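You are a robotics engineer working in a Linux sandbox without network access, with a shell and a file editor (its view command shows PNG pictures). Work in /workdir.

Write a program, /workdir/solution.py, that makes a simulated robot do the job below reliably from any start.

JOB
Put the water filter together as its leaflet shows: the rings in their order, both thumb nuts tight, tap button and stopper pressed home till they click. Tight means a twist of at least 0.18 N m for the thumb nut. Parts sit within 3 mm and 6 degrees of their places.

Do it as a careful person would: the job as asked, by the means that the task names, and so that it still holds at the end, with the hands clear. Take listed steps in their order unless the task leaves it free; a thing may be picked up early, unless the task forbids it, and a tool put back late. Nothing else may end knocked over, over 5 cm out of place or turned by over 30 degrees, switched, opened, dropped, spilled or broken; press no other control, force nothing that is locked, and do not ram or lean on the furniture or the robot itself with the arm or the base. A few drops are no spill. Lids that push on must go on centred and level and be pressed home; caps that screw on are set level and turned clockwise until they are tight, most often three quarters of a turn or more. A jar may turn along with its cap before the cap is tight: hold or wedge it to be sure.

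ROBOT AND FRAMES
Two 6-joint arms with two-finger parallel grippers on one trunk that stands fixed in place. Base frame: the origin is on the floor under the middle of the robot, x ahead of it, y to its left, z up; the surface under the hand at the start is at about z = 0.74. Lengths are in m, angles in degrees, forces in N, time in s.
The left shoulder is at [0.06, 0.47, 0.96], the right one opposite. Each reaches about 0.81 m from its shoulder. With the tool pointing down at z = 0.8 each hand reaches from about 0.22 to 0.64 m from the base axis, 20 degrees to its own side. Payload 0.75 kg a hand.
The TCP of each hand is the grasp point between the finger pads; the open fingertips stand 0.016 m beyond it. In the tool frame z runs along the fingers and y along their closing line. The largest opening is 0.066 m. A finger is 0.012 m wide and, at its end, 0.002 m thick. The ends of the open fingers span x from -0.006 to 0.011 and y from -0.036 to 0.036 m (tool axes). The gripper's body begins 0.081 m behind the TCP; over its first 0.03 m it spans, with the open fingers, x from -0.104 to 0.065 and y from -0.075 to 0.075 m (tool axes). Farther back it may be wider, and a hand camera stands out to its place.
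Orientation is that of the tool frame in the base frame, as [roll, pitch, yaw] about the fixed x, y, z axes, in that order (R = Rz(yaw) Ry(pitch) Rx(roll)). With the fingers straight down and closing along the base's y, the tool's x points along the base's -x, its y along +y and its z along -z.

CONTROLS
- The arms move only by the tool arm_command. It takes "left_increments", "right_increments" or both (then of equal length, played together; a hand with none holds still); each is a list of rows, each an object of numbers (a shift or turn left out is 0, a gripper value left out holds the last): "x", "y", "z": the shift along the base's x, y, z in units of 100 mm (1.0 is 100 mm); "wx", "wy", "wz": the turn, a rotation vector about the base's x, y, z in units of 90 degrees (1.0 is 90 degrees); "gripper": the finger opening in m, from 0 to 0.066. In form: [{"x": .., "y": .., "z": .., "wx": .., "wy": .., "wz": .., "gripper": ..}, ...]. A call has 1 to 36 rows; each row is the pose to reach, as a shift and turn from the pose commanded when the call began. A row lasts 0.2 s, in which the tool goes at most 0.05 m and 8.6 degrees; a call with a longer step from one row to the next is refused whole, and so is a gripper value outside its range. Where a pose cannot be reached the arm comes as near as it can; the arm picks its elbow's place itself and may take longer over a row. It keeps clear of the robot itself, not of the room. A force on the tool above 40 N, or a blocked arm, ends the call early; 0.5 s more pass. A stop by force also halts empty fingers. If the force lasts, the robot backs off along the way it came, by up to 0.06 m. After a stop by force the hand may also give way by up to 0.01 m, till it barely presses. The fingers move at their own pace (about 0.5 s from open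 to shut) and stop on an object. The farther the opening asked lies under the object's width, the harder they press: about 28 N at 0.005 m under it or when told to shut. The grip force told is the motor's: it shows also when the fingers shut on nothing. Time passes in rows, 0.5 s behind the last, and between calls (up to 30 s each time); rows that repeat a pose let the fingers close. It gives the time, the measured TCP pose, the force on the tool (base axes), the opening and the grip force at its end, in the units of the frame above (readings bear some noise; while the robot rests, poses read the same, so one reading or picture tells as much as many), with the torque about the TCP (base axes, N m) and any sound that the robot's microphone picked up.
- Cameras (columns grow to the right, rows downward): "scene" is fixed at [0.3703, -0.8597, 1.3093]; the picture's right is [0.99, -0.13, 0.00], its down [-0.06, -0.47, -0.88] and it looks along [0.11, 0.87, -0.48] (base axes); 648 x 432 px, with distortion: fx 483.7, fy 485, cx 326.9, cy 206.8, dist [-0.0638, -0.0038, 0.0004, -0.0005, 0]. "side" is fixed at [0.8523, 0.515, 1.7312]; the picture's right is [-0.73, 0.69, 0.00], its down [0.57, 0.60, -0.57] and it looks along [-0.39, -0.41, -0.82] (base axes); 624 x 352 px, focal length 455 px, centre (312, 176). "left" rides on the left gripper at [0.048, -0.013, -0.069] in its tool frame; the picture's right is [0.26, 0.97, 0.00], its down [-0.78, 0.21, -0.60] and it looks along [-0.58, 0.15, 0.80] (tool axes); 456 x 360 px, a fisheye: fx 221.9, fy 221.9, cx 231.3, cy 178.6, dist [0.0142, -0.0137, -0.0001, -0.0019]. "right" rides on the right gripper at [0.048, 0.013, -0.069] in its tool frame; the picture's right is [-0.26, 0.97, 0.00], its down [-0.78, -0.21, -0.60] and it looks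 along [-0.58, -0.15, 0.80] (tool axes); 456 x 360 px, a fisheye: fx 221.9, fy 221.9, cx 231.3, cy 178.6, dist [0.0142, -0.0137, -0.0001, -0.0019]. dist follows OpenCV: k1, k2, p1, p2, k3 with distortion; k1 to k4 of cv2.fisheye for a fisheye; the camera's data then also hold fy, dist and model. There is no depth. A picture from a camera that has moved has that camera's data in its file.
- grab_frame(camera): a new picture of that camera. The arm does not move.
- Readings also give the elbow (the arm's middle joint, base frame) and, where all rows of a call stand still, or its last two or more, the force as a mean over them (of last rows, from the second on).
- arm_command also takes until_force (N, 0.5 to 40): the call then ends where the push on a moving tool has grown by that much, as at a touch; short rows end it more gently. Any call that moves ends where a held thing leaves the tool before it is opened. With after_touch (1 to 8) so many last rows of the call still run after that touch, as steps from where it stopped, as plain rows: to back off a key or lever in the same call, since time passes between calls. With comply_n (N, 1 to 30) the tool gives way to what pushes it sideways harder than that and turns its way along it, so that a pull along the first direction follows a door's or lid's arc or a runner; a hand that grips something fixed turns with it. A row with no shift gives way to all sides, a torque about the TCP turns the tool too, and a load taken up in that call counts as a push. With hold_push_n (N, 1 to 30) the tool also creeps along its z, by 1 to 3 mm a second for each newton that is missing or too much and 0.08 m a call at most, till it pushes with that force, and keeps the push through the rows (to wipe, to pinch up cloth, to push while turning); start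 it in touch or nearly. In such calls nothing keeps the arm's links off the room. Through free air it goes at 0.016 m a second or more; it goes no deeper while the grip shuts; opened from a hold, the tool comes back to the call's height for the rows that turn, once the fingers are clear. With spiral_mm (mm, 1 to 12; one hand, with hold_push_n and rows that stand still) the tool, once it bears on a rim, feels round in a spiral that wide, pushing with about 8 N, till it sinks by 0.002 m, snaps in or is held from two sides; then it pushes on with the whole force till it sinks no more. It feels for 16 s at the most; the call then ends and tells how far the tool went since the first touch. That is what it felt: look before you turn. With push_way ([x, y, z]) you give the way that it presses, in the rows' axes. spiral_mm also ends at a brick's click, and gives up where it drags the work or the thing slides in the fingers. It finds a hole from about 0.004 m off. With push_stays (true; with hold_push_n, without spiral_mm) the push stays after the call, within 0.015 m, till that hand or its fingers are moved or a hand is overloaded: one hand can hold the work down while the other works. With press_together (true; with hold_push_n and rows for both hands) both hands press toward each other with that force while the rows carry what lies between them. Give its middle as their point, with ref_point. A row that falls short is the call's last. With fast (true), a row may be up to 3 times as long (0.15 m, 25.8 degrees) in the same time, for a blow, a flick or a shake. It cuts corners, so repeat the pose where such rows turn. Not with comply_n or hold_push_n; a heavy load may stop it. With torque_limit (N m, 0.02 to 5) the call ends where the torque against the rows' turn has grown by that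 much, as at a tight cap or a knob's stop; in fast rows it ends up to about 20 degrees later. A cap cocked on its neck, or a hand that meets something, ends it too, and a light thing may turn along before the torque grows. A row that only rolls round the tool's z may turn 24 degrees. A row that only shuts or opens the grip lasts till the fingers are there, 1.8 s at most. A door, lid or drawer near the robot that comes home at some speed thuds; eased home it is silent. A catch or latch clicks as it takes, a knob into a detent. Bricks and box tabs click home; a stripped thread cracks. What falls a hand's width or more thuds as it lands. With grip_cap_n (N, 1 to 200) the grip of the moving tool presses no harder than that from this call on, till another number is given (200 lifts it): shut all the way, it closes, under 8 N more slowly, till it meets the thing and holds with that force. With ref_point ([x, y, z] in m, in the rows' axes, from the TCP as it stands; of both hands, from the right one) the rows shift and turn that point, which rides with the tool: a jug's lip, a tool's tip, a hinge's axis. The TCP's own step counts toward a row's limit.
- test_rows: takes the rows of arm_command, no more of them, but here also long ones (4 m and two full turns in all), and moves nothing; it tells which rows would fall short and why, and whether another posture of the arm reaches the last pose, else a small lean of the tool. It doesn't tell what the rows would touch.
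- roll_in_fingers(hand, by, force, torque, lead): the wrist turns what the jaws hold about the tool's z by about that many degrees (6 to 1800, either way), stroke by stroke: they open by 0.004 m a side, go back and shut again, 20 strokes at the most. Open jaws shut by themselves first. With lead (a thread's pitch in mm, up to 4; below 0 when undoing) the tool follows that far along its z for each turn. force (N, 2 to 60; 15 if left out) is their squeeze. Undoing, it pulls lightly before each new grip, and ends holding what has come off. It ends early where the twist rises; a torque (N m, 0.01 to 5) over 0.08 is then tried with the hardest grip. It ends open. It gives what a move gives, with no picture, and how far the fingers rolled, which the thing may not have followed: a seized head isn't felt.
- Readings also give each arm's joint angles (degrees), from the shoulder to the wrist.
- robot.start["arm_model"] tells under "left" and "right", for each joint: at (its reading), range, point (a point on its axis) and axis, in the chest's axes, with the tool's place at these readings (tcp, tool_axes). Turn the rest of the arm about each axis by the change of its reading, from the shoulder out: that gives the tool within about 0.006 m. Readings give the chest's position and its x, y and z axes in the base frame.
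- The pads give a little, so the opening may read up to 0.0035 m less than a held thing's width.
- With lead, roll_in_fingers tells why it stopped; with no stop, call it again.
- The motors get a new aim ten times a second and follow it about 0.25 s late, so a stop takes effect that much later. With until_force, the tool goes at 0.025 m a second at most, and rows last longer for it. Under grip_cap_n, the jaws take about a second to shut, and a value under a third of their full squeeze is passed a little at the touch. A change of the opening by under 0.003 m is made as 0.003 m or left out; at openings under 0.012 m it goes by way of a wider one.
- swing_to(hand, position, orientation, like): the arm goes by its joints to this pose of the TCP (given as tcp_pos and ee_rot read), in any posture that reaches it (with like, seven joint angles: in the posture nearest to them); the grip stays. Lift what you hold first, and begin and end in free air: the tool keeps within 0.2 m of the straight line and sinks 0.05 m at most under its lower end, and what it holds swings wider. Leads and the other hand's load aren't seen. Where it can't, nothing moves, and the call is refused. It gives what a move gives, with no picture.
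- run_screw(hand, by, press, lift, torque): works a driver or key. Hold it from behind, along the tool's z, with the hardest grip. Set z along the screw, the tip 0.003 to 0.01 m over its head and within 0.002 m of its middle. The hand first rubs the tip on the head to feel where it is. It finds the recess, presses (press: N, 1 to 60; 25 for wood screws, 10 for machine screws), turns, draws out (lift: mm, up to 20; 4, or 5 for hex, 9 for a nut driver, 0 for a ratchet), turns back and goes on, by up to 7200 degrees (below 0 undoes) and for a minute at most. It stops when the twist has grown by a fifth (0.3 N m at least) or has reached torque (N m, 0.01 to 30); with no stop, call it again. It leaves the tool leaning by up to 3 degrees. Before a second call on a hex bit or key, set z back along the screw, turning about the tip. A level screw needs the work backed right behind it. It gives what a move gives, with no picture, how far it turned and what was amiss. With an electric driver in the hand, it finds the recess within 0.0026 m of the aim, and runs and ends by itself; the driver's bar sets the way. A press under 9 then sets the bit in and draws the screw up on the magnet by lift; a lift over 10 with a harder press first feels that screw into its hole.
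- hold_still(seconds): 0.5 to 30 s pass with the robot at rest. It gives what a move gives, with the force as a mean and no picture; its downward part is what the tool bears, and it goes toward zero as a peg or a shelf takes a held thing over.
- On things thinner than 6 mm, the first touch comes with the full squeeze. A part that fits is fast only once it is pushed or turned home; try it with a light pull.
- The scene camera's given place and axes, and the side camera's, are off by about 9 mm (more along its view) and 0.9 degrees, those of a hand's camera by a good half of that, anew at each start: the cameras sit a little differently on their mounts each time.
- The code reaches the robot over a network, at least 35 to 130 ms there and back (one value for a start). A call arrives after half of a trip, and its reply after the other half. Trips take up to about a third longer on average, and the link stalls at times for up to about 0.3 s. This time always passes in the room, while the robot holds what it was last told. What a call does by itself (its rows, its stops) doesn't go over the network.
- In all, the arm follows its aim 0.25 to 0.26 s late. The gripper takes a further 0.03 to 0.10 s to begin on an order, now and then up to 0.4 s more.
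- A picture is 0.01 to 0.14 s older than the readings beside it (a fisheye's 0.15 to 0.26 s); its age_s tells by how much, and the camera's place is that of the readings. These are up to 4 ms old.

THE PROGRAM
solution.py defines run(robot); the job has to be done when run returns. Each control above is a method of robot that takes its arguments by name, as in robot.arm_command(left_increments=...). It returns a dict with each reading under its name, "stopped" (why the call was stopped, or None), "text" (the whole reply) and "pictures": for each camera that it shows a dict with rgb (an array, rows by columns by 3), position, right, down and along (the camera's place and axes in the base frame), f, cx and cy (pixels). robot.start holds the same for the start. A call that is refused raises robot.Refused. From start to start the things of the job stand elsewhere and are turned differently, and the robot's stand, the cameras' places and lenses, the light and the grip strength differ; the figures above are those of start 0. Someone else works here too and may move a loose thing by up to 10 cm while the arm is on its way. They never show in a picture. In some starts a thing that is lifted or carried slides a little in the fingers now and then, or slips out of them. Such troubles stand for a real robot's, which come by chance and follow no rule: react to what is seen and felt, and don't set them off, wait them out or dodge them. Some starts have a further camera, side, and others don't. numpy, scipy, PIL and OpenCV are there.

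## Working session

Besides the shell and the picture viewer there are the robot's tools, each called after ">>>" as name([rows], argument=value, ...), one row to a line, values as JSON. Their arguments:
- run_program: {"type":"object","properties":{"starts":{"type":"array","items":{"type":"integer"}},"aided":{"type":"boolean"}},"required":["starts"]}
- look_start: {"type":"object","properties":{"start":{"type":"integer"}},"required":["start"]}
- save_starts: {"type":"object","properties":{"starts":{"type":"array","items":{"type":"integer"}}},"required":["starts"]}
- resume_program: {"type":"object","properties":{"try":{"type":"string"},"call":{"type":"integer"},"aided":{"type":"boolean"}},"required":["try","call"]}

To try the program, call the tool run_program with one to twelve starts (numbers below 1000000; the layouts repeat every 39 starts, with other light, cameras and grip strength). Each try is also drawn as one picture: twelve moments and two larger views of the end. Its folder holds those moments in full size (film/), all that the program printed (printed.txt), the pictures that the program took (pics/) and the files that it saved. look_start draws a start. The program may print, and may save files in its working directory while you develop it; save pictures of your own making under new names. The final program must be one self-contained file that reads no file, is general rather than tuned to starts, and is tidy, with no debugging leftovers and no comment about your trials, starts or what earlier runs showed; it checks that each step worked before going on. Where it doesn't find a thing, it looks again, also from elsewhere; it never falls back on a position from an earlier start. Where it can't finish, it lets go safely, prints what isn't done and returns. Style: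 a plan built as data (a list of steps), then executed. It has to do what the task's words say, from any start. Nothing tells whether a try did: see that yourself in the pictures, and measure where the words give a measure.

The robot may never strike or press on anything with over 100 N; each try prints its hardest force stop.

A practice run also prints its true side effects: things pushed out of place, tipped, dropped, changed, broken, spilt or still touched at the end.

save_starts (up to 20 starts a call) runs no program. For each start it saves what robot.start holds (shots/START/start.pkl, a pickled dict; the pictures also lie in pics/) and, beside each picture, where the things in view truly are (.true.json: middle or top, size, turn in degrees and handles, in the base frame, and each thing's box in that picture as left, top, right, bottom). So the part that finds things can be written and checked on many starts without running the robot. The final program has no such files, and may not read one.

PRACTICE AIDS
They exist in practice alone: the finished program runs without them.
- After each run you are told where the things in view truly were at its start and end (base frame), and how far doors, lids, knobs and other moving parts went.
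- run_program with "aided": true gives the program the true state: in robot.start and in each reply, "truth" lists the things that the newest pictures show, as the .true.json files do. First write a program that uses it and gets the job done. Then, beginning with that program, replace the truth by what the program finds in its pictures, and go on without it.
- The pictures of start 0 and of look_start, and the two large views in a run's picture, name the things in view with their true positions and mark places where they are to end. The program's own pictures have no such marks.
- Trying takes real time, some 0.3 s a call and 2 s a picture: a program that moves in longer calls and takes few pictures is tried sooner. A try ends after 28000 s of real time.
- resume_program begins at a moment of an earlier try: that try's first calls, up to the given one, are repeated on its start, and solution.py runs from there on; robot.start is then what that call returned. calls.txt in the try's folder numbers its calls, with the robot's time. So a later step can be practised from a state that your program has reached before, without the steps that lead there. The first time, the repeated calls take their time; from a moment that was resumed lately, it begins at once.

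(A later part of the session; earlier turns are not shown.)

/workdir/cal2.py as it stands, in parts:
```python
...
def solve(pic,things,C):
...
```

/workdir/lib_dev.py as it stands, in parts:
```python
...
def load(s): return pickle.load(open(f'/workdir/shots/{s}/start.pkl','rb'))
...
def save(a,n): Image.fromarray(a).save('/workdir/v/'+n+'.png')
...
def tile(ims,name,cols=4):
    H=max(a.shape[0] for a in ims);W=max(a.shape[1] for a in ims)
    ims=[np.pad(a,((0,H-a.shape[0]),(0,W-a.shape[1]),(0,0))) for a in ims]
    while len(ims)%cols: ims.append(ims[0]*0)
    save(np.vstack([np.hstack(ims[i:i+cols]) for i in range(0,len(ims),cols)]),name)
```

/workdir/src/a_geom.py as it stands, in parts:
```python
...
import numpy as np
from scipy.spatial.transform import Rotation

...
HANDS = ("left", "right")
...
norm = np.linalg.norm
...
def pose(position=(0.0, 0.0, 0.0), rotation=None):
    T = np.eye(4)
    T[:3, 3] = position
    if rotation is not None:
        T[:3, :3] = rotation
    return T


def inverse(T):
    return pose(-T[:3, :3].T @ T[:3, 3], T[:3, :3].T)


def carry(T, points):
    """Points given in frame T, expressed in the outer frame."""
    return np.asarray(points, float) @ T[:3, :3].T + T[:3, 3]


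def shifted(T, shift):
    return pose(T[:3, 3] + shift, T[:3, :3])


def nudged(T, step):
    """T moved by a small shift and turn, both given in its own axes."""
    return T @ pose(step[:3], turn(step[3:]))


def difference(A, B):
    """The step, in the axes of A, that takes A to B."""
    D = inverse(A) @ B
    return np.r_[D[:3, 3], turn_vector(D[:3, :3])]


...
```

View /workdir/v/a.png

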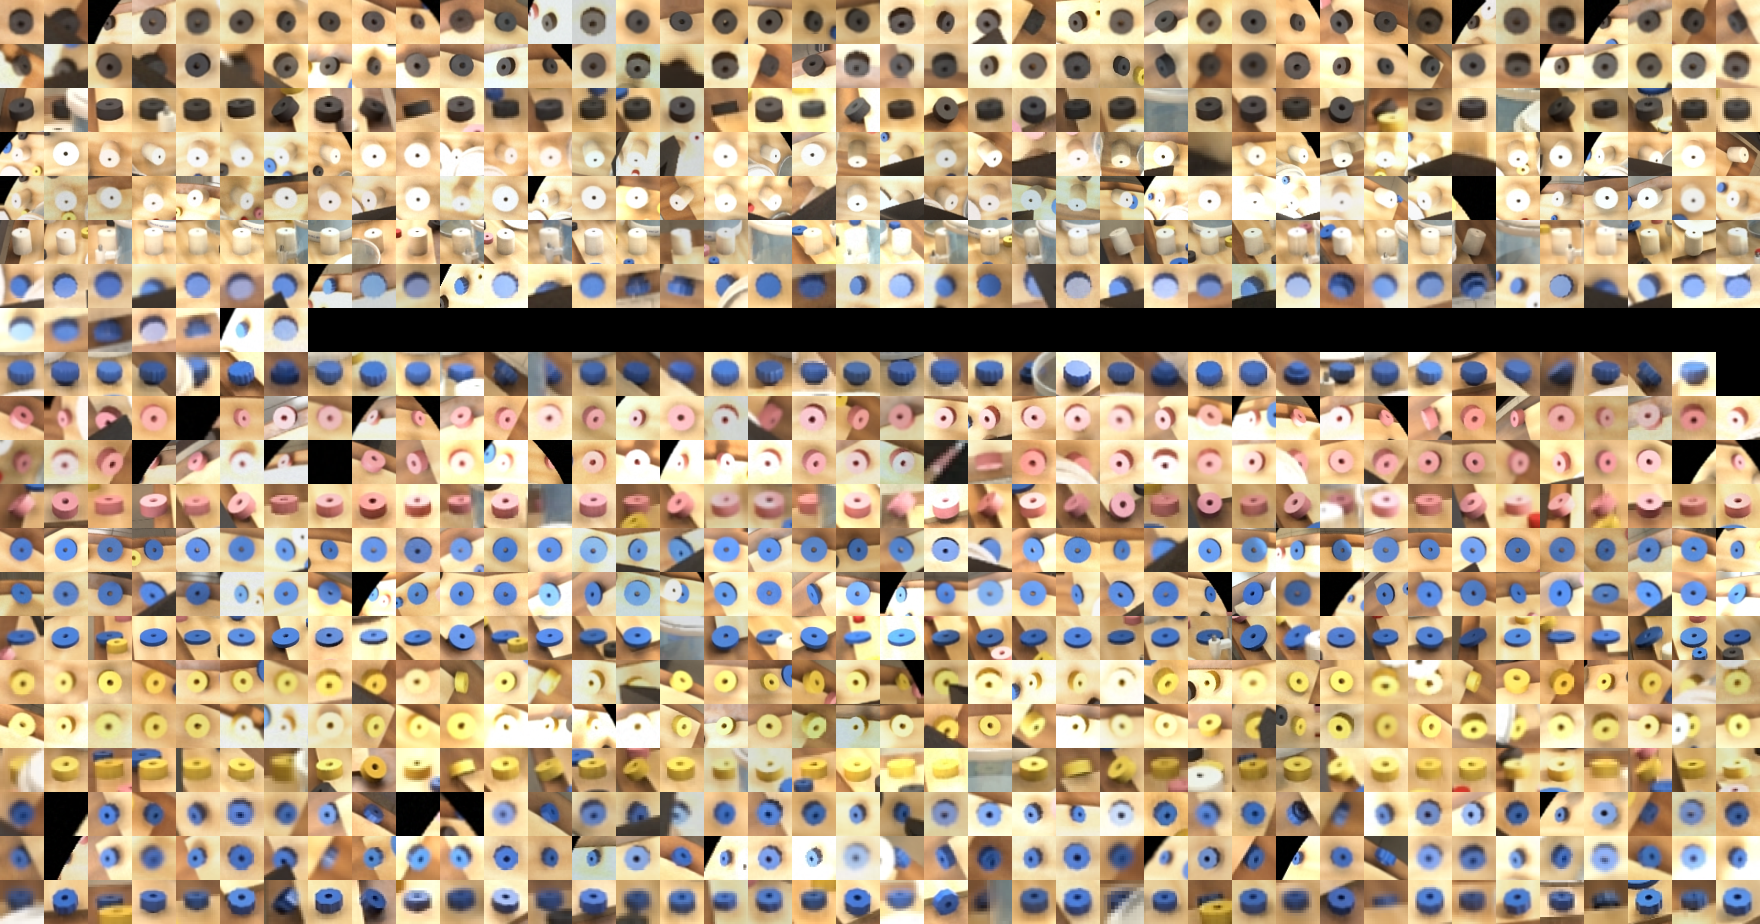

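```bash
cd /workdir && cat > src/c_camera.py <<'EOF'
# ---------------------------------------------------------------- cameras

# A finger in the tool frame, y counted outward from its pad: three outline edges, and two convex blocks.
FINGER_EDGES = 1e-3 * np.array([[[8.3, 2.9, 13.5], [14.0, 15.0, -14.6]],
                                [[5.3, 0.1, 15.9], [-0.1, 0.0, 15.6]],
                                [[-2.7, 0.2, 13.3], [-22.9, 6.1, -42.3]]])
FINGER_BLOCKS = [1e-3 * np.array(corners) for corners in (
    [[7.4, 0, 16], [-1.9, 0, 15.6], [7.8, 1.9, 16], [-1.9, 1.9, 15.6], [-28.2, 7.6, -57], [-28.2, 33, -57],
     [22.7, 33, -57], [21.5, 8, -57], [-28.2, 8, -80], [-28.2, 33, -80], [21, 33, -80], [21, 8, -80]],
    [[x, y, z] for y in (6, 33) for x, z in ((15, -38), (25, -45), (29, -52), (28, -60), (21, -68), (10, -60))])]
FINGER_PLANES = [np.unique(ConvexHull(corners).equations.round(6), axis=0) for corners in FINGER_BLOCKS]


class Picture:
    """One picture with its lens. Points are in the camera's own frame."""

    def __init__(self, data):
        self.rgb = np.asarray(data["rgb"], np.uint8)
        self.height, self.width = self.rgb.shape[:2]
        self.focal = np.array([data["f"], data.get("fy", data["f"])], float)
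        self.centre = np.array([data["cx"], data["cy"]], float)
        self.fisheye = data.get("model") == "fisheye"
        self.dist = np.asarray(data.get("dist", np.zeros(5)), float)
        axes = np.column_stack([data["right"], data["down"], data["along"]])
        self.read_pose = pose(data["position"], Rotation.from_matrix(axes).as_matrix())
        self.smooth = cv2.GaussianBlur(self.rgb.astype(np.float32), (0, 0), 0.7)

    def project(self, P):
        P = np.asarray(P, float)
        k = self.dist
        if self.fisheye:
            r = np.hypot(P[..., 0], P[..., 1]) + 1e-12
            a = np.minimum(np.arctan2(r, P[..., 2]), 1.35)
            s = a * a
            xy = P[..., :2] * (a * (1 + s * (k[0] + s * (k[1] + s * (k[2] + s * k[3])))) / r)[..., None]
        else:
            x, y = np.moveaxis(np.clip(P[..., :2] / np.maximum(P[..., 2:], 1e-6), -1.1, 1.1), -1, 0)
            s = x * x + y * y
            gain = 1 + s * (k[0] + s * (k[1] + s * k[4]))
            xy = np.stack([x * gain + 2 * k[2] * x * y + k[3] * (s + 2 * x * x),
                           y * gain + k[2] * (s + 2 * y * y) + 2 * k[3] * x * y], -1)
        return xy * self.focal + self.centre

    def rays(self, pixels):
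        pixels = np.asarray(pixels, float).reshape(-1, 1, 2)
        K = np.array([[self.focal[0], 0, self.centre[0]], [0, self.focal[1], self.centre[1]], [0, 0, 1]])
        undistort = cv2.fisheye.undistortPoints if self.fisheye else cv2.undistortPoints
        xy = undistort(pixels, K, self.dist).reshape(-1, 2)
        rays = np.column_stack([xy, np.ones(len(xy))])
        return rays / norm(rays, axis=1, keepdims=True)

    def slopes(self, P):
        """Derivative of the pixel by the point, as an array [point, pixel axis, space axis]."""
        steps = 1e-5 * np.eye(3)[:, None]
        return np.moveaxis(self.project(P + steps) - self.project(P), 0, -1) / 1e-5

    def contains(self, pixels, margin=3):
        inside = np.all((pixels > margin) & (pixels < [self.width - margin, self.height - margin]), axis=-1)
        return inside & ((not self.fisheye) | (norm(pixels - self.centre, axis=-1) < 1.06 * self.focal[0] - margin))

    def sample(self, pixels, image=None):
        image = self.smooth if image is None else image
        return cv2.remap(image, pixels.astype(np.float32), None, cv2.INTER_LINEAR, borderMode=cv2.BORDER_REPLICATE)


def behind_fingers(eye, points, opening, margin=0.001):
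    """Which points (tool frame) a finger hides from the eye."""
    hidden = np.zeros(len(points), bool)
    for side in (1, -1):
        start, end = (p * [1, side, 1] - [0, opening / 2, 0] for p in (eye, points))
        for planes in FINGER_PLANES:
            outside = planes[:, :3] @ start + planes[:, 3] - margin
            rate = (end - start) @ planes[:, :3].T + 1e-12
            crossing = -outside / rate
            enter = np.where(rate < 0, crossing, 0).max(1)
            hidden |= enter < np.where(rate > 0, crossing, 1).min(1).clip(max=1)
    return hidden


def finger_outline(picture, mount, opening):
    """Points along the fingers' outline in the tool frame, and the outward normals of their pixels."""
    points, normals = [], []
    for side in (1, -1):
        for (start, end), count, sense in zip(FINGER_EDGES, (14, 6, 22), (1, -1, -1)):
            line = (np.linspace(start, end, count) + [0, opening / 2, 0]) * [1, side, 1]
            tangent = np.gradient(picture.project(carry(inverse(mount), line)), axis=0)
            points.append(line)
            normals.append(tangent[:, ::-1] * [1, -1] * side * sense / norm(tangent, axis=1, keepdims=True))
    return np.vstack(points), np.vstack(normals)


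def mount_from_fingers(pictures, mount, opening):
    """The camera's true pose in the tool frame, from the dark outline of the fingers in its pictures."""
    picture, given = pictures[0], mount
    shade = np.mean([np.log(each.smooth.mean(2) + 15) for each in pictures], axis=0)
    points, normals = finger_outline(picture, mount, opening)
    for step, count, width in ((0.002, 9, 3.0), (0.0007, 3, 1.2)):
        shifts = step * (np.indices((2 * count + 1,) * 3).reshape(3, -1).T - count)
        pixels = picture.project((points - mount[:3, 3] - shifts[:, None]) @ mount[:3, :3])
        rise = picture.sample(pixels + width * normals, shade) - picture.sample(pixels - width * normals, shade)
        mount = shifted(mount, shifts[rise.clip(-0.2, 0.6).mean(1).argmax()])
    shade = np.mean([each.smooth.mean(2) for each in pictures], axis=0)
    along = np.arange(-2.5, 2.6, 0.25)
    stiffness = np.diag([0.0] * 3 + [0.007 ** -2] * 3)
    for _ in range(5):
        P = carry(inverse(mount), points)
        rise = np.diff(picture.sample(picture.project(P)[:, None] + normals[:, None] * along[:, None], shade)).clip(0)
        peak = (rise - 0.6 * rise.max(1, keepdims=True)).clip(0) + 1e-9
        offset = peak @ (along[1:] - 0.125) / peak.sum(1)
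        weight = (rise.max(1) / 3).clip(0, 1) / (1 + (offset / 0.7) ** 2)
        push = np.einsum("ni,nij->nj", normals, picture.slopes(P))
        J = -np.hstack([push, np.cross(P, push)])
        mount = nudged(mount, np.linalg.solve((J.T * weight) @ J + stiffness,
                                              J.T @ (weight * offset) + stiffness @ difference(mount, given)))
    return mount


EOF
sed -i 's/^from scipy.spatial.transform import Rotation/from scipy.spatial import ConvexHull\nfrom scipy.spatial.transform import Rotation/' src/a_geom.py
cat > dev.py <<'EOF'
import sys,glob
for _f in sorted(glob.glob('/workdir/src/*.py')): exec(compile(open(_f).read(),_f,'exec'))
from lib_dev import *
np.set_printoptions(precision=2,suppress=True,linewidth=200)
def eul(e): return Rotation.from_euler('xyz',e,degrees=True).as_matrix()
def dots(a,uvs,k=2,col=(0,255,0),r=12):
    for u in uvs: cv2.circle(a,tuple(np.rint(((u+.5)*k-.5)*16).astype(int)),r,col,-1,cv2.LINE_AA,4)
    return a
EOF
cat > fing4.py <<'EOF'
from dev import *
D=pickle.load(open('fing.pkl','rb')); ims=[]
for run in ('005_start0','005_start24','005_start27'):
  for h in HANDS:
    d,o,M0=D[run,h,66]; M=mount_from_fingers([Picture(d)],M0,o); print(run,h,M[:3,3]*1e3,np.degrees(difference(M0,M)[3:]))
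    st=load(int(run[9:])); M1=mount_from_fingers([Picture(st['pictures'][h])],M0,st[h+'_opening']); print('   single',M1[:3,3]*1e3,np.degrees(difference(M0,M1)[3:]))
    for k in (66,20):
        d,o,_=D[run,h,k]; pic=Picture(d); uv=np.indices((456,360)).reshape(2,-1).T
        m=behind_fingers(M[:3,3],carry(M,pic.rays(uv)),o).reshape(456,360).T
        a=(255*(pic.rgb/255.)**0.6).astype(np.uint8); a[cv2.morphologyEx(m.astype(np.uint8),cv2.MORPH_GRADIENT,np.ones((2,2)))>0]=(0,255,0); ims.append(a)
tile(ims,'a',4)
EOF
python fing4.py
```

```text
005_start0 left [ 41.99 -13.71 -68.14] [-0.07 -0.25 -0.38]
   single [ 42.18 -13.95 -67.97] [-0.24 -0.1  -0.32]
005_start0 right [ 45.26  10.03 -62.44] [-0.12  0.34 -0.59]
   single [ 45.59  10.5  -62.43] [-0.41  0.16 -0.59]
005_start24 left [ 49.68 -13.64 -70.02] [-0.04 -0.41  0.63]
   single [ 51.36 -17.62 -75.97] [-0.09  0.27 -0.28]
005_start24 right [ 51.24  15.12 -79.09] [-0.1  -0.22 -0.23]
   single [ 51.59  15.01 -79.15] [-0.26 -0.18 -0.25]
005_start27 left [ 56.7  -13.44 -70.25] [ 0.16  0.4  -0.26]
   single [ 56.7  -13.25 -69.96] [ 0.14  0.33 -0.26]
005_start27 right [ 47.05  10.34 -71.81] [-0.21 -0.01  0.33]
   single [ 47.04  10.37 -71.8 ] [-0.2  -0.02  0.34]
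```

View /workdir/v/a.png

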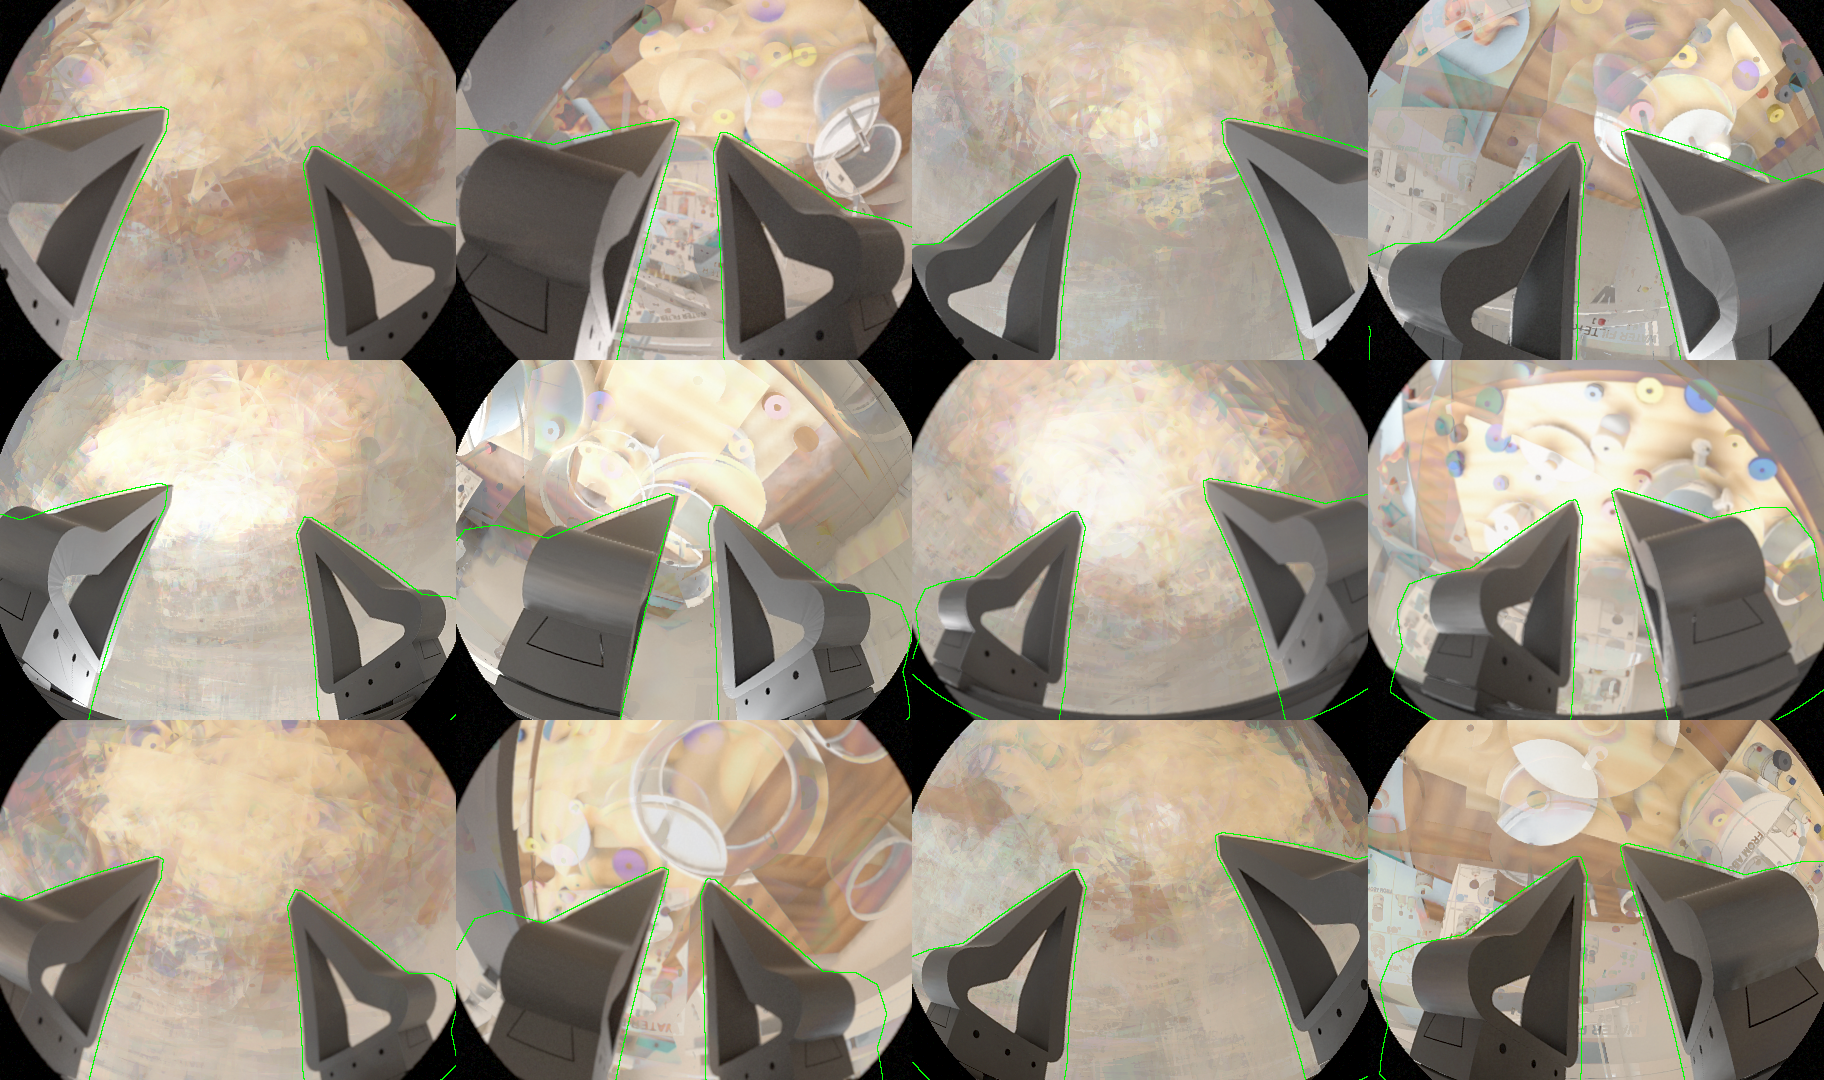

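```bash
cd /workdir && python - <<'EOF'
s=open('src/c_camera.py').read()
s=s.replace("((0.002, 9, 3.0), (0.0007, 3, 1.2))","((0.002, 9, 3.0), (0.001, 5, 1.5), (0.0004, 3, 1.0))")
s=s.replace("rise.clip(-0.2, 0.6).mean(1)","np.arcsinh(3 * rise).mean(1)")
s=s.replace("[-28.2, 33, -57],\n     [22.7, 33, -57], [21.5, 8, -57], [-28.2, 8, -80], [-28.2, 33, -80], [21, 33, -80], [21, 8, -80]]","[-28.2, 27, -42],\n     [19.7, 27, -42], [21.5, 8, -57], [-28.2, 8, -80], [-28.2, 27, -80], [21, 27, -80], [21, 8, -80]]").replace("for y in (6, 33)","for y in (6, 27)")
open('src/c_camera.py','w').write(s)
EOF
python fing4.py
cat > src/d_shapes.py <<'EOF'
# ---------------------------------------------------------------- shapes

TABLE, BOARD = 0.740, 0.752


class Kind:
    """A sort of part, made of upright tubes: inner and outer radius, bottom, top, x, y (mm)."""

    def __init__(self, name, colour, tubes, count=2, two_faced=False):
        self.name, self.colour, self.count, self.two_faced = name, colour, count, two_faced
        self.tubes = 1e-3 * np.array([list(tube) + [0] * (6 - len(tube)) for tube in tubes], float)
        self.radius = self.tubes[:, 1].max()
        self.bottom, self.top = self.tubes[:, 2].min(), self.tubes[:, 3].max()
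        self.extent = math.hypot(self.radius, max(self.top, -self.bottom))
        self.rims = self._rims()

    def _rims(self):
        """Points along all circular edges: place, tangent, outward direction, spacing."""
        rows = []
        for inner, outer, low, high, x, y in self.tubes:
            for radius, outward in ((outer, 1), (inner, -1)) if inner else ((outer, 1),):
                count = int(np.clip(radius / 0.0005, 12, 96))
                angle = (np.arange(count) + 0.5) * 2 * math.pi / count
                spoke = np.column_stack([np.cos(angle), np.sin(angle), np.zeros(count)])
                for z, upward in ((low, -1), (high, 1)):
                    rows.append(np.column_stack([radius * spoke + [x, y, z], np.cross(UP, spoke),
                                                 outward * spoke + upward * UP,
                                                 np.full(count, radius * 2 * math.pi / count)]))
        return np.vstack(rows)

    def edges(self, eye):
        """The rims and the side outlines that can be seen from the eye, in the same form."""
        rows = [self.rims]
        for _, outer, low, high, x, y in self.tubes:
            distance, count = math.hypot(eye[0] - x, eye[1] - y), min(int((high - low) / 0.003), 16)
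            for side in (-1, 1) if distance > outer and count else ():
                angle = math.atan2(eye[1] - y, eye[0] - x) + side * math.acos(outer / distance)
                c, s, step = math.cos(angle), math.sin(angle), (high - low) / count
                rows.append(np.array([[x + outer * c, y + outer * s, low + (i + 0.5) * step, 0, 0, 1, c, s, 0, step]
                                      for i in range(count)]))
        rows = np.vstack(rows)
        return rows[self.depth(eye, rows[:, :3] + 3e-4 * rows[:, 6:9]) < 1e-5]

    def depth(self, eye, points, beyond=0.0):
        """How far the lines from the eye to the points, and so much beyond, run inside the body."""
        inner, outer, low, high = self.tubes.T[:4]
        way = points - eye
        length = norm(way, axis=1, keepdims=True)
        way = way / length + 1e-12
        first, second = (low - eye[2]) / way[:, 2:], (high - eye[2]) / way[:, 2:]
        enter, leave = np.minimum(first, second).clip(0), np.minimum(np.maximum(first, second), length + beyond)
        offset = eye[:2] - self.tubes[:, 4:]
        flat = (way[:, :2] ** 2).sum(1, keepdims=True)
        nearest = -(way[:, :2] @ offset.T) / flat
        total = 0.0
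        for radius, sign in ((outer, 1), (inner, -1)):
            half = np.sqrt((nearest ** 2 - ((offset ** 2).sum(1) - radius ** 2) / flat).clip(0))
            total = total + sign * (np.minimum(leave, nearest + half) - np.maximum(enter, nearest - half)).clip(0)
        return total.sum(1)


ROD_SPACING, TAP_REACH = 0.038, 0.116
BASE = Kind("base", None, [(0, 88, 0, 20), (0, 84, 20, 116), (0, 88, 116, 128), (77, 79, 128, 136),
                           (0, 4, 128, 219, 0, 38), (0, 4, 128, 219, 0, -38),
                           (0, 11, 30, 60, 116), (0, 3, 60, 70, 116)], count=1)
BUTTON = Kind("tap button", "red", [(0, 13, -8, 8)], count=1)
SEAT = Kind("rubber seat", "blue", [(5, 28, -4.5, 4.5)], two_faced=True)
MINERAL = Kind("mineral ring", "pink", [(5, 20, -9, 9)], two_faced=True)
CARBON = Kind("carbon ring", "black", [(5, 20, -9, 9)], two_faced=True)
SAND = Kind("sand ring", "yellow", [(5, 20, -9, 9)], two_faced=True)
CANDLE = Kind("ceramic candle", None, [(22, 27, -31, 26), (5, 27, 26, 31)])
NUT = Kind("thumb nut", "blue", [(4, 14.3, -8, 8)])
TANK = Kind("upper tank", None, [(80, 86, -52.5, -45), (80, 86, 45, 52.5)], count=1, two_faced=True)
LID = Kind("tank lid", None, [(0, 79, -17, -9), (0, 88, -9, -5), (14, 18, -5, 17)], count=1)
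STOPPER = Kind("filler stopper", "blue", [(0, 13, -12.5, -1.5), (0, 19.3, -1.5, 12.5)], count=1)
KINDS = (BASE, BUTTON, SEAT, MINERAL, CARBON, SAND, CANDLE, NUT, TANK, LID, STOPPER)


EOF
```

```text
005_start0 left [ 41.99 -13.71 -68.13] [-0.07 -0.25 -0.38]
   single [ 42.18 -13.95 -67.97] [-0.24 -0.1  -0.32]
005_start0 right [ 42.25   7.93 -56.29] [-0.24 -0.19 -0.5 ]
   single [ 45.6   10.5  -62.44] [-0.41  0.16 -0.59]
005_start24 left [ 49.67 -13.64 -70.02] [-0.04 -0.41  0.63]
   single [ 51.36 -17.62 -75.98] [-0.09  0.27 -0.28]
005_start24 right [ 51.24  15.12 -79.08] [-0.1  -0.23 -0.23]
   single [ 51.58  15.02 -79.15] [-0.26 -0.18 -0.25]
005_start27 left [ 56.69 -13.44 -70.25] [ 0.16  0.4  -0.26]
   single [ 56.7  -13.26 -69.95] [ 0.14  0.34 -0.26]
005_start27 right [ 47.04  10.35 -71.83] [-0.2  -0.01  0.33]
   single [ 47.05  10.36 -71.79] [-0.2  -0.01  0.34]
```

```bash
cd /workdir && cat > fing5.py <<'EOF'
from dev import *
D=pickle.load(open('fing.pkl','rb'))
for key,true in ((('005_start24','left',66),[51.36,-17.62,-75.98]),(('005_start0','right',66),[45.6,10.5,-62.44])):
    d,opening,mount=D[key]; picture=Picture(d)
    shade = np.log(picture.smooth.mean(2) + 15)
    points, normals = finger_outline(picture, mount, opening)
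    for step, count, width in ((0.002, 9, 3.0), (0.001, 5, 1.5), (0.0004, 3, 1.0)):
        shifts = step * (np.indices((2 * count + 1,) * 3).reshape(3, -1).T - count)
        shifts=np.vstack([shifts,np.array(true)*1e-3-mount[:3,3]])
        pixels = picture.project((points - mount[:3, 3] - shifts[:, None]) @ mount[:3, :3])
        rise = picture.sample(pixels + width * normals, shade) - picture.sample(pixels - width * normals, shade)
        sc=np.arcsinh(3 * rise).mean(1); i=sc[:-1].argmax()
        mount = shifted(mount, shifts[i]); print(mount[:3,3]*1e3,sc[i],sc[-1])
    print(rise[-1].round(1)); print(rise[i].round(1))
EOF
python fing5.py
```

```text
[ 48.9  -14.48 -68.01] 1.6113614 1.3986017
[ 48.9  -14.48 -69.01] 1.3548632 1.1566985
[ 49.3  -14.48 -69.41] 1.1922843 0.9079213
[ 0.4  0.4  0.4  0.4  0.4  0.3  0.4  0.4  0.5  0.5  0.4  0.5  0.4  0.4  0.6  0.6  0.6  0.6  0.6  0.6  0.5  0.4  0.3  0.4  0.4  0.4  0.4  0.4  0.4  0.4  0.4  0.4  0.5  0.4  0.3  0.3  0.3  0.4  0.4
  0.4  0.3  0.4  0.8  0.7  0.8  0.8  0.9  0.7  0.8  0.7  0.8  0.7  0.7  0.6  0.6  0.7  0.2  0.2  0.3  0.3  0.3  0.3  0.2  0.3  0.2  0.2  0.2  0.2  0.3  0.3  0.2  0.1  0.  -0.   0.1  0.   0.   0.
 -0.   0.1  0.   0.  -0.1 -0.1]
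[0.5 0.5 0.4 0.4 0.4 0.3 0.3 0.4 0.4 0.4 0.3 0.4 0.4 0.3 0.3 0.3 0.3 0.3 0.3 0.3 0.6 0.6 0.6 0.5 0.5 0.6 0.6 0.5 0.6 0.6 0.7 0.7 0.7 0.6 0.5 0.7 0.7 0.7 0.6 0.8 0.6 0.8 0.5 0.4 0.5 0.4 0.5 0.4 0.5
 0.4 0.5 0.5 0.4 0.4 0.5 0.5 0.3 0.  0.  0.  0.  0.  0.  0.  0.4 0.9 1.  0.9 0.9 1.  1.  0.9 0.9 0.9 1.  0.9 0.8 0.9 0.9 1.  0.9 1.  1.  1. ]
[ 42.02   8.05 -55.99] 1.2925345 1.2573634
[ 42.02   8.05 -56.99] 1.1564788 0.86829793
[ 42.02   8.05 -56.99] 0.9734313 0.6572254
[ 0.5  0.5  0.5  0.6  0.6  0.6  0.6  0.6  0.7  0.5  0.4  0.5  0.4  0.3  0.3  0.3  0.3  0.3  0.4  0.4  0.3  0.3  0.4  0.2  0.1  0.1  0.   0.1  0.2  0.2  0.1  0.2  0.2  0.1  0.   0.   0.   0.  -0.
  0.   0.   0.   0.3  0.2  0.1  0.1  0.1  0.   0.   0.   0.   0.   0.   0.   0.   0.   0.6  0.7  0.7  0.7  0.7  0.7  0.3  0.3  0.3  0.3  0.3  0.3  0.3  0.3  0.2  0.2  0.2  0.2  0.2  0.3  0.2  0.2
  0.1  0.2  0.1  0.1  0.1  0.1]
[-0.  -0.  -0.  -0.  -0.  -0.  -0.  -0.  -0.  -0.1 -0.  -0.  -0.   0.   0.   0.1  0.   0.   0.   0.   0.   0.   0.   0.4  0.4  0.4  0.3  0.4  0.4  0.5  0.4  0.5  0.5  0.6  0.8  0.7  0.7  0.8  0.8
  0.8  0.9  0.9  0.4  0.5  0.5  0.4  0.4  0.4  0.4  0.5  0.4  0.4  0.4  0.5  0.5  0.5  0.4  0.4  0.4  0.4  0.4  0.4  0.8  0.7  0.7  0.7  0.7  0.7  0.7  0.8  0.8  0.8  0.8  0.8  0.9  0.9  0.9  0.9
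  0.9  0.9  0.8  0.8  0.9  0.9]
```

```bash
cd /workdir && python - <<'EOF'
s=open('src/c_camera.py').read()
s=s.replace("""    for step, count, width in ((0.002, 9, 3.0), (0.001, 5, 1.5), (0.0004, 3, 1.0)):
""","""    across = normals * picture.focal / norm(points - mount[:3, 3], axis=1, keepdims=True)
    for step, count in ((0.002, 9), (0.001, 5), (0.0005, 4)):
""").replace("pixels + width * normals","pixels + step * across").replace("pixels - width * normals","pixels - step * across")
open('src/c_camera.py','w').write(s)
EOF
python fing4.py; cat > fing6.py <<'EOF'
from dev import *
E=[]
for i in range(39):
    st=load(i)
    for h in HANDS:
        pic=Picture(st['pictures'][h]); M0=inverse(pose(st[h+'_tcp_pos'],eul(st[h+'_ee_rot'])))@pic.read_pose; o=st[h+'_opening']
        M=mount_from_fingers([pic],M0,o); P,n=finger_outline(pic,M,o); u=pic.project(carry(inverse(M),P)); g=pic.smooth.mean(2)
        a=np.arange(-4,4.1,.25); r=np.diff(pic.sample(u[:,None]+n[:,None]*a[:,None],g)); off=a[r.argmax(1)]+.125
        E.append(np.r_[(M[:3,3]-M0[:3,3])*1e3,np.degrees(difference(M0,M)[3:]),np.mean(abs(off)<0.8)])
E=np.array(E); print(E[::2].mean(0),E[1::2].mean(0),E.std(0),sep='\n'); print(np.sort(E[:,-1]))
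EOF
python fing6.py
```

```text
005_start0 left [ 40.05  -9.52 -61.04] [-0.05 -0.77  0.45]
   single [ 42.17 -13.95 -67.97] [-0.24 -0.1  -0.32]
005_start0 right [ 42.25   7.93 -56.29] [-0.24 -0.19 -0.5 ]
   single [ 45.59  10.51 -62.43] [-0.41  0.15 -0.59]
005_start24 left [ 49.67 -13.63 -70.04] [-0.03 -0.41  0.63]
   single [ 51.36 -17.62 -75.97] [-0.09  0.27 -0.28]
005_start24 right [ 51.24  15.13 -79.08] [-0.1  -0.23 -0.23]
   single [ 51.58  15.02 -79.16] [-0.26 -0.18 -0.25]
005_start27 left [ 56.69 -13.43 -70.26] [ 0.16  0.4  -0.26]
   single [ 56.69 -13.26 -69.96] [ 0.14  0.34 -0.26]
005_start27 right [ 47.04  10.34 -71.82] [-0.2  -0.01  0.33]
   single [ 47.04  10.37 -71.79] [-0.2  -0.02  0.34]
[ 0.19 -0.73 -0.04 -0.3   0.18 -0.04  0.93]
[ 0.13  0.26  0.48 -0.31 -0.02 -0.    0.95]
[4.41 3.37 5.85 0.19 0.2  0.28 0.06]
[0.57 0.86 0.86 0.86 0.87 0.88 0.88 0.88 0.89 0.9  0.9  0.9  0.9  0.9  0.9  0.92 0.92 0.92 0.92 0.93 0.93 0.93 0.93 0.93 0.93 0.93 0.93 0.93 0.93 0.94 0.94 0.94 0.94 0.94 0.94 0.94 0.94 0.94 0.94
 0.94 0.95 0.95 0.95 0.95 0.95 0.95 0.95 0.96 0.96 0.96 0.96 0.96 0.96 0.96 0.98 0.98 0.98 0.98 0.98 0.98 0.98 0.98 0.98 0.99 0.99 0.99 0.99 0.99 0.99 0.99 0.99 0.99 0.99 0.99 1.   1.   1.   1.  ]
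```

```bash
cd /workdir && python - <<'EOF'
s=open('src/c_camera.py').read()
s=s.replace("""        mount = shifted(mount, shifts[np.arcsinh(3 * rise).mean(1).argmax()])
""","""        rise = rise.clip(0, 0.7).reshape(len(shifts), 12, -1).mean(2)
        mount = shifted(mount, shifts[np.log(rise + 0.03).sum(1).argmax()])
""").replace("(14, 6, 22)","(14, 7, 21)")
open('src/c_camera.py','w').write(s)
EOF
python fing4.py; python fing6.py
```

```text
005_start0 left [ 42.   -13.68 -68.09] [-0.08 -0.26 -0.39]
   single [ 42.18 -13.95 -67.93] [-0.25 -0.11 -0.33]
005_start0 right [ 45.23  10.   -62.43] [-0.1   0.35 -0.59]
   single [ 45.56  10.48 -62.41] [-0.39  0.16 -0.59]
005_start24 left [ 49.68 -13.65 -70.  ] [-0.05 -0.4   0.63]
   single [ 51.36 -17.52 -76.  ] [-0.07  0.22 -0.29]
005_start24 right [ 51.24  15.09 -79.11] [-0.09 -0.22 -0.24]
   single [ 51.56  14.99 -79.12] [-0.25 -0.17 -0.25]
005_start27 left [ 56.71 -13.43 -70.28] [ 0.15  0.4  -0.26]
   single [ 56.71 -13.27 -69.98] [ 0.14  0.34 -0.26]
005_start27 right [ 47.02  10.38 -71.77] [-0.21 -0.02  0.32]
   single [ 47.03  10.41 -71.74] [-0.21 -0.03  0.34]
[ 0.31 -0.66 -0.27 -0.3   0.18 -0.04  0.94]
[ 0.18  0.37  0.31 -0.32 -0.04  0.02  0.95]
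[4.35 3.34 5.7  0.18 0.18 0.28 0.03]
[0.88 0.88 0.88 0.89 0.89 0.89 0.89 0.9  0.9  0.9  0.9  0.9  0.9  0.92 0.92 0.92 0.92 0.92 0.92 0.92 0.92 0.93 0.93 0.93 0.93 0.93 0.93 0.93 0.94 0.94 0.94 0.94 0.94 0.94 0.94 0.94 0.94 0.94 0.94
 0.94 0.95 0.95 0.95 0.95 0.95 0.95 0.95 0.95 0.96 0.96 0.96 0.96 0.96 0.96 0.96 0.96 0.98 0.98 0.98 0.98 0.98 0.98 0.98 0.98 0.98 0.98 0.98 0.98 0.99 0.99 0.99 0.99 0.99 0.99 0.99 0.99 1.   1.  ]
```

```bash
cd /workdir && cat > fing5.py <<'EOF'
from dev import *
D=pickle.load(open('fing.pkl','rb'))
d,o,M0=D['005_start24','left',66]; pic=Picture(d); M=mount_from_fingers([pic],M0,o)
st=load(24); M1=mount_from_fingers([Picture(st['pictures']['left'])],M0,o)
a=up(pic.rgb,3)
dots(a,pic.project(carry(inverse(M),finger_outline(pic,M,o)[0])),3,(255,0,0),24); dots(a,pic.project(carry(inverse(M1),finger_outline(pic,M,o)[0])),3,r=24)
save(a[300:],'a')
EOF
python fing5.py
```

```text
(no output)
```

View /workdir/v/a.png

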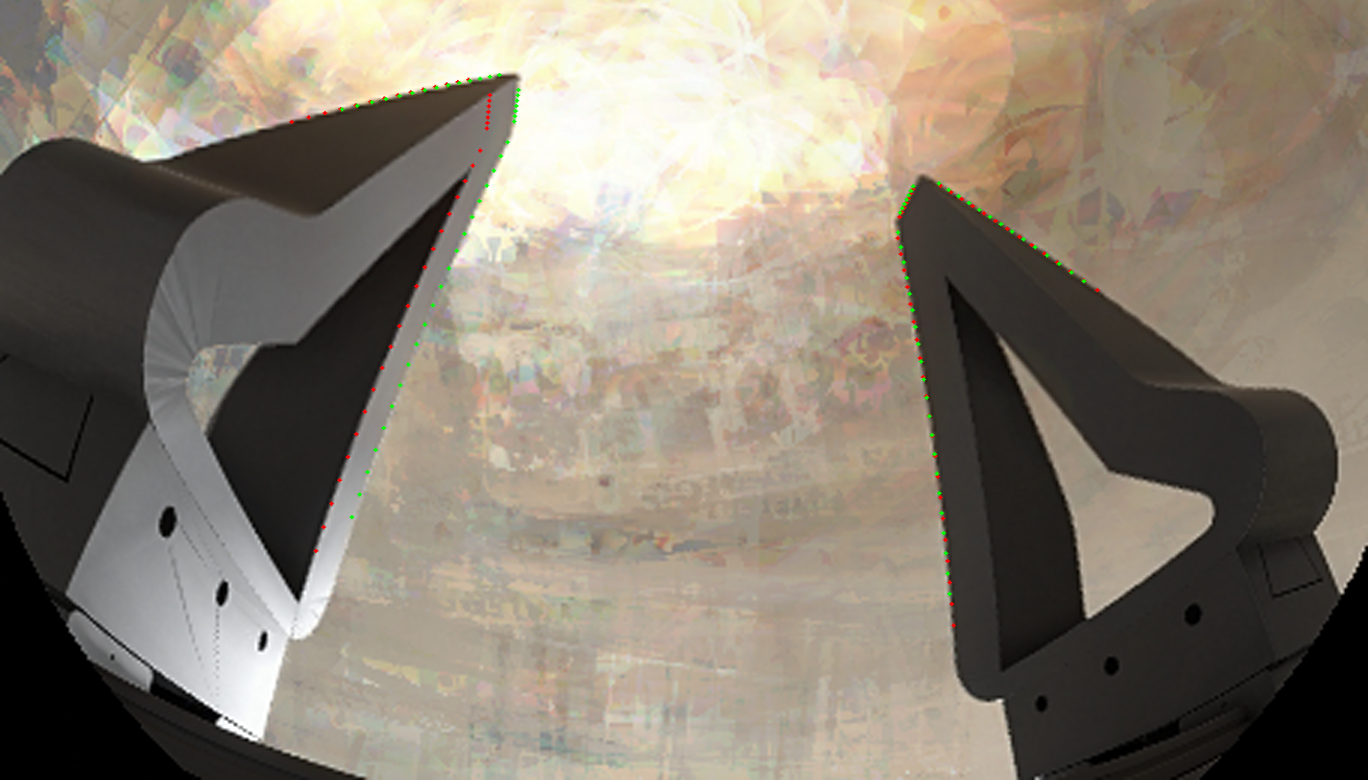

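```bash
cd /workdir && python - <<'EOF'
s=open('src/c_camera.py').read()
s=s.replace("""        rise = rise.clip(0, 0.7).reshape(len(shifts), 12, -1).mean(2)
        mount = shifted(mount, shifts[np.log(rise + 0.03).sum(1).argmax()])
""","""        near_tips = rise.clip(0, 0.7).reshape(len(shifts), 2, 6, 7)[:, :, :4].mean(3)
        mount = shifted(mount, shifts[np.log(near_tips + 0.03).sum((1, 2)).argmax()])
""").replace("np.log(each.smooth.mean(2) + 15)","np.log(each.smooth[..., 0] + 15)").replace("[each.smooth.mean(2) for","[each.smooth[..., 0] for").replace("[14.0, 15.0, -14.6]","[13.8, 15.0, -14.6]").replace("[-22.9, 6.1, -42.3]","[-23.2, 6.1, -42.2]")
open('src/c_camera.py','w').write(s)
EOF
python fing4.py; python fing6.py
```

```text
005_start0 left [ 41.65 -13.69 -68.23] [ 0.13 -0.21 -0.36]
   single [ 41.86 -14.02 -68.01] [-0.07 -0.03 -0.32]
005_start0 right [ 44.94  10.07 -62.62] [ 0.08  0.26 -0.64]
   single [ 45.26  10.52 -62.51] [-0.22  0.1  -0.61]
005_start24 left [ 51.01 -17.47 -76.22] [ 0.16  0.23 -0.2 ]
   single [ 51.04 -17.59 -76.11] [ 0.08  0.29 -0.26]
005_start24 right [ 50.97  15.08 -79.27] [ 0.04 -0.25 -0.25]
   single [ 51.25  15.02 -79.2 ] [-0.11 -0.21 -0.28]
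005_start27 left [ 56.46 -13.36 -70.34] [ 0.29  0.4  -0.22]
   single [ 56.42 -13.25 -70.11] [ 0.29  0.36 -0.23]
005_start27 right [ 46.69  10.38 -71.91] [-0.03 -0.06  0.29]
   single [ 46.71  10.42 -71.86] [-0.04 -0.07  0.31]
[-0.   -0.68 -0.38 -0.13  0.23 -0.01  0.95]
[-0.13  0.39  0.21 -0.15 -0.08 -0.    0.95]
[4.35 3.34 5.69 0.18 0.22 0.27 0.03]
[0.85 0.88 0.88 0.89 0.9  0.9  0.9  0.9  0.92 0.92 0.92 0.92 0.92 0.92 0.93 0.93 0.93 0.93 0.93 0.93 0.93 0.94 0.94 0.94 0.94 0.94 0.94 0.94 0.94 0.94 0.94 0.95 0.95 0.95 0.95 0.95 0.95 0.95 0.95
 0.95 0.95 0.95 0.95 0.95 0.95 0.96 0.96 0.96 0.96 0.96 0.96 0.96 0.96 0.96 0.96 0.96 0.96 0.96 0.98 0.98 0.98 0.98 0.98 0.98 0.98 0.98 0.98 0.98 0.98 0.99 0.99 0.99 0.99 0.99 0.99 0.99 0.99 0.99]
```

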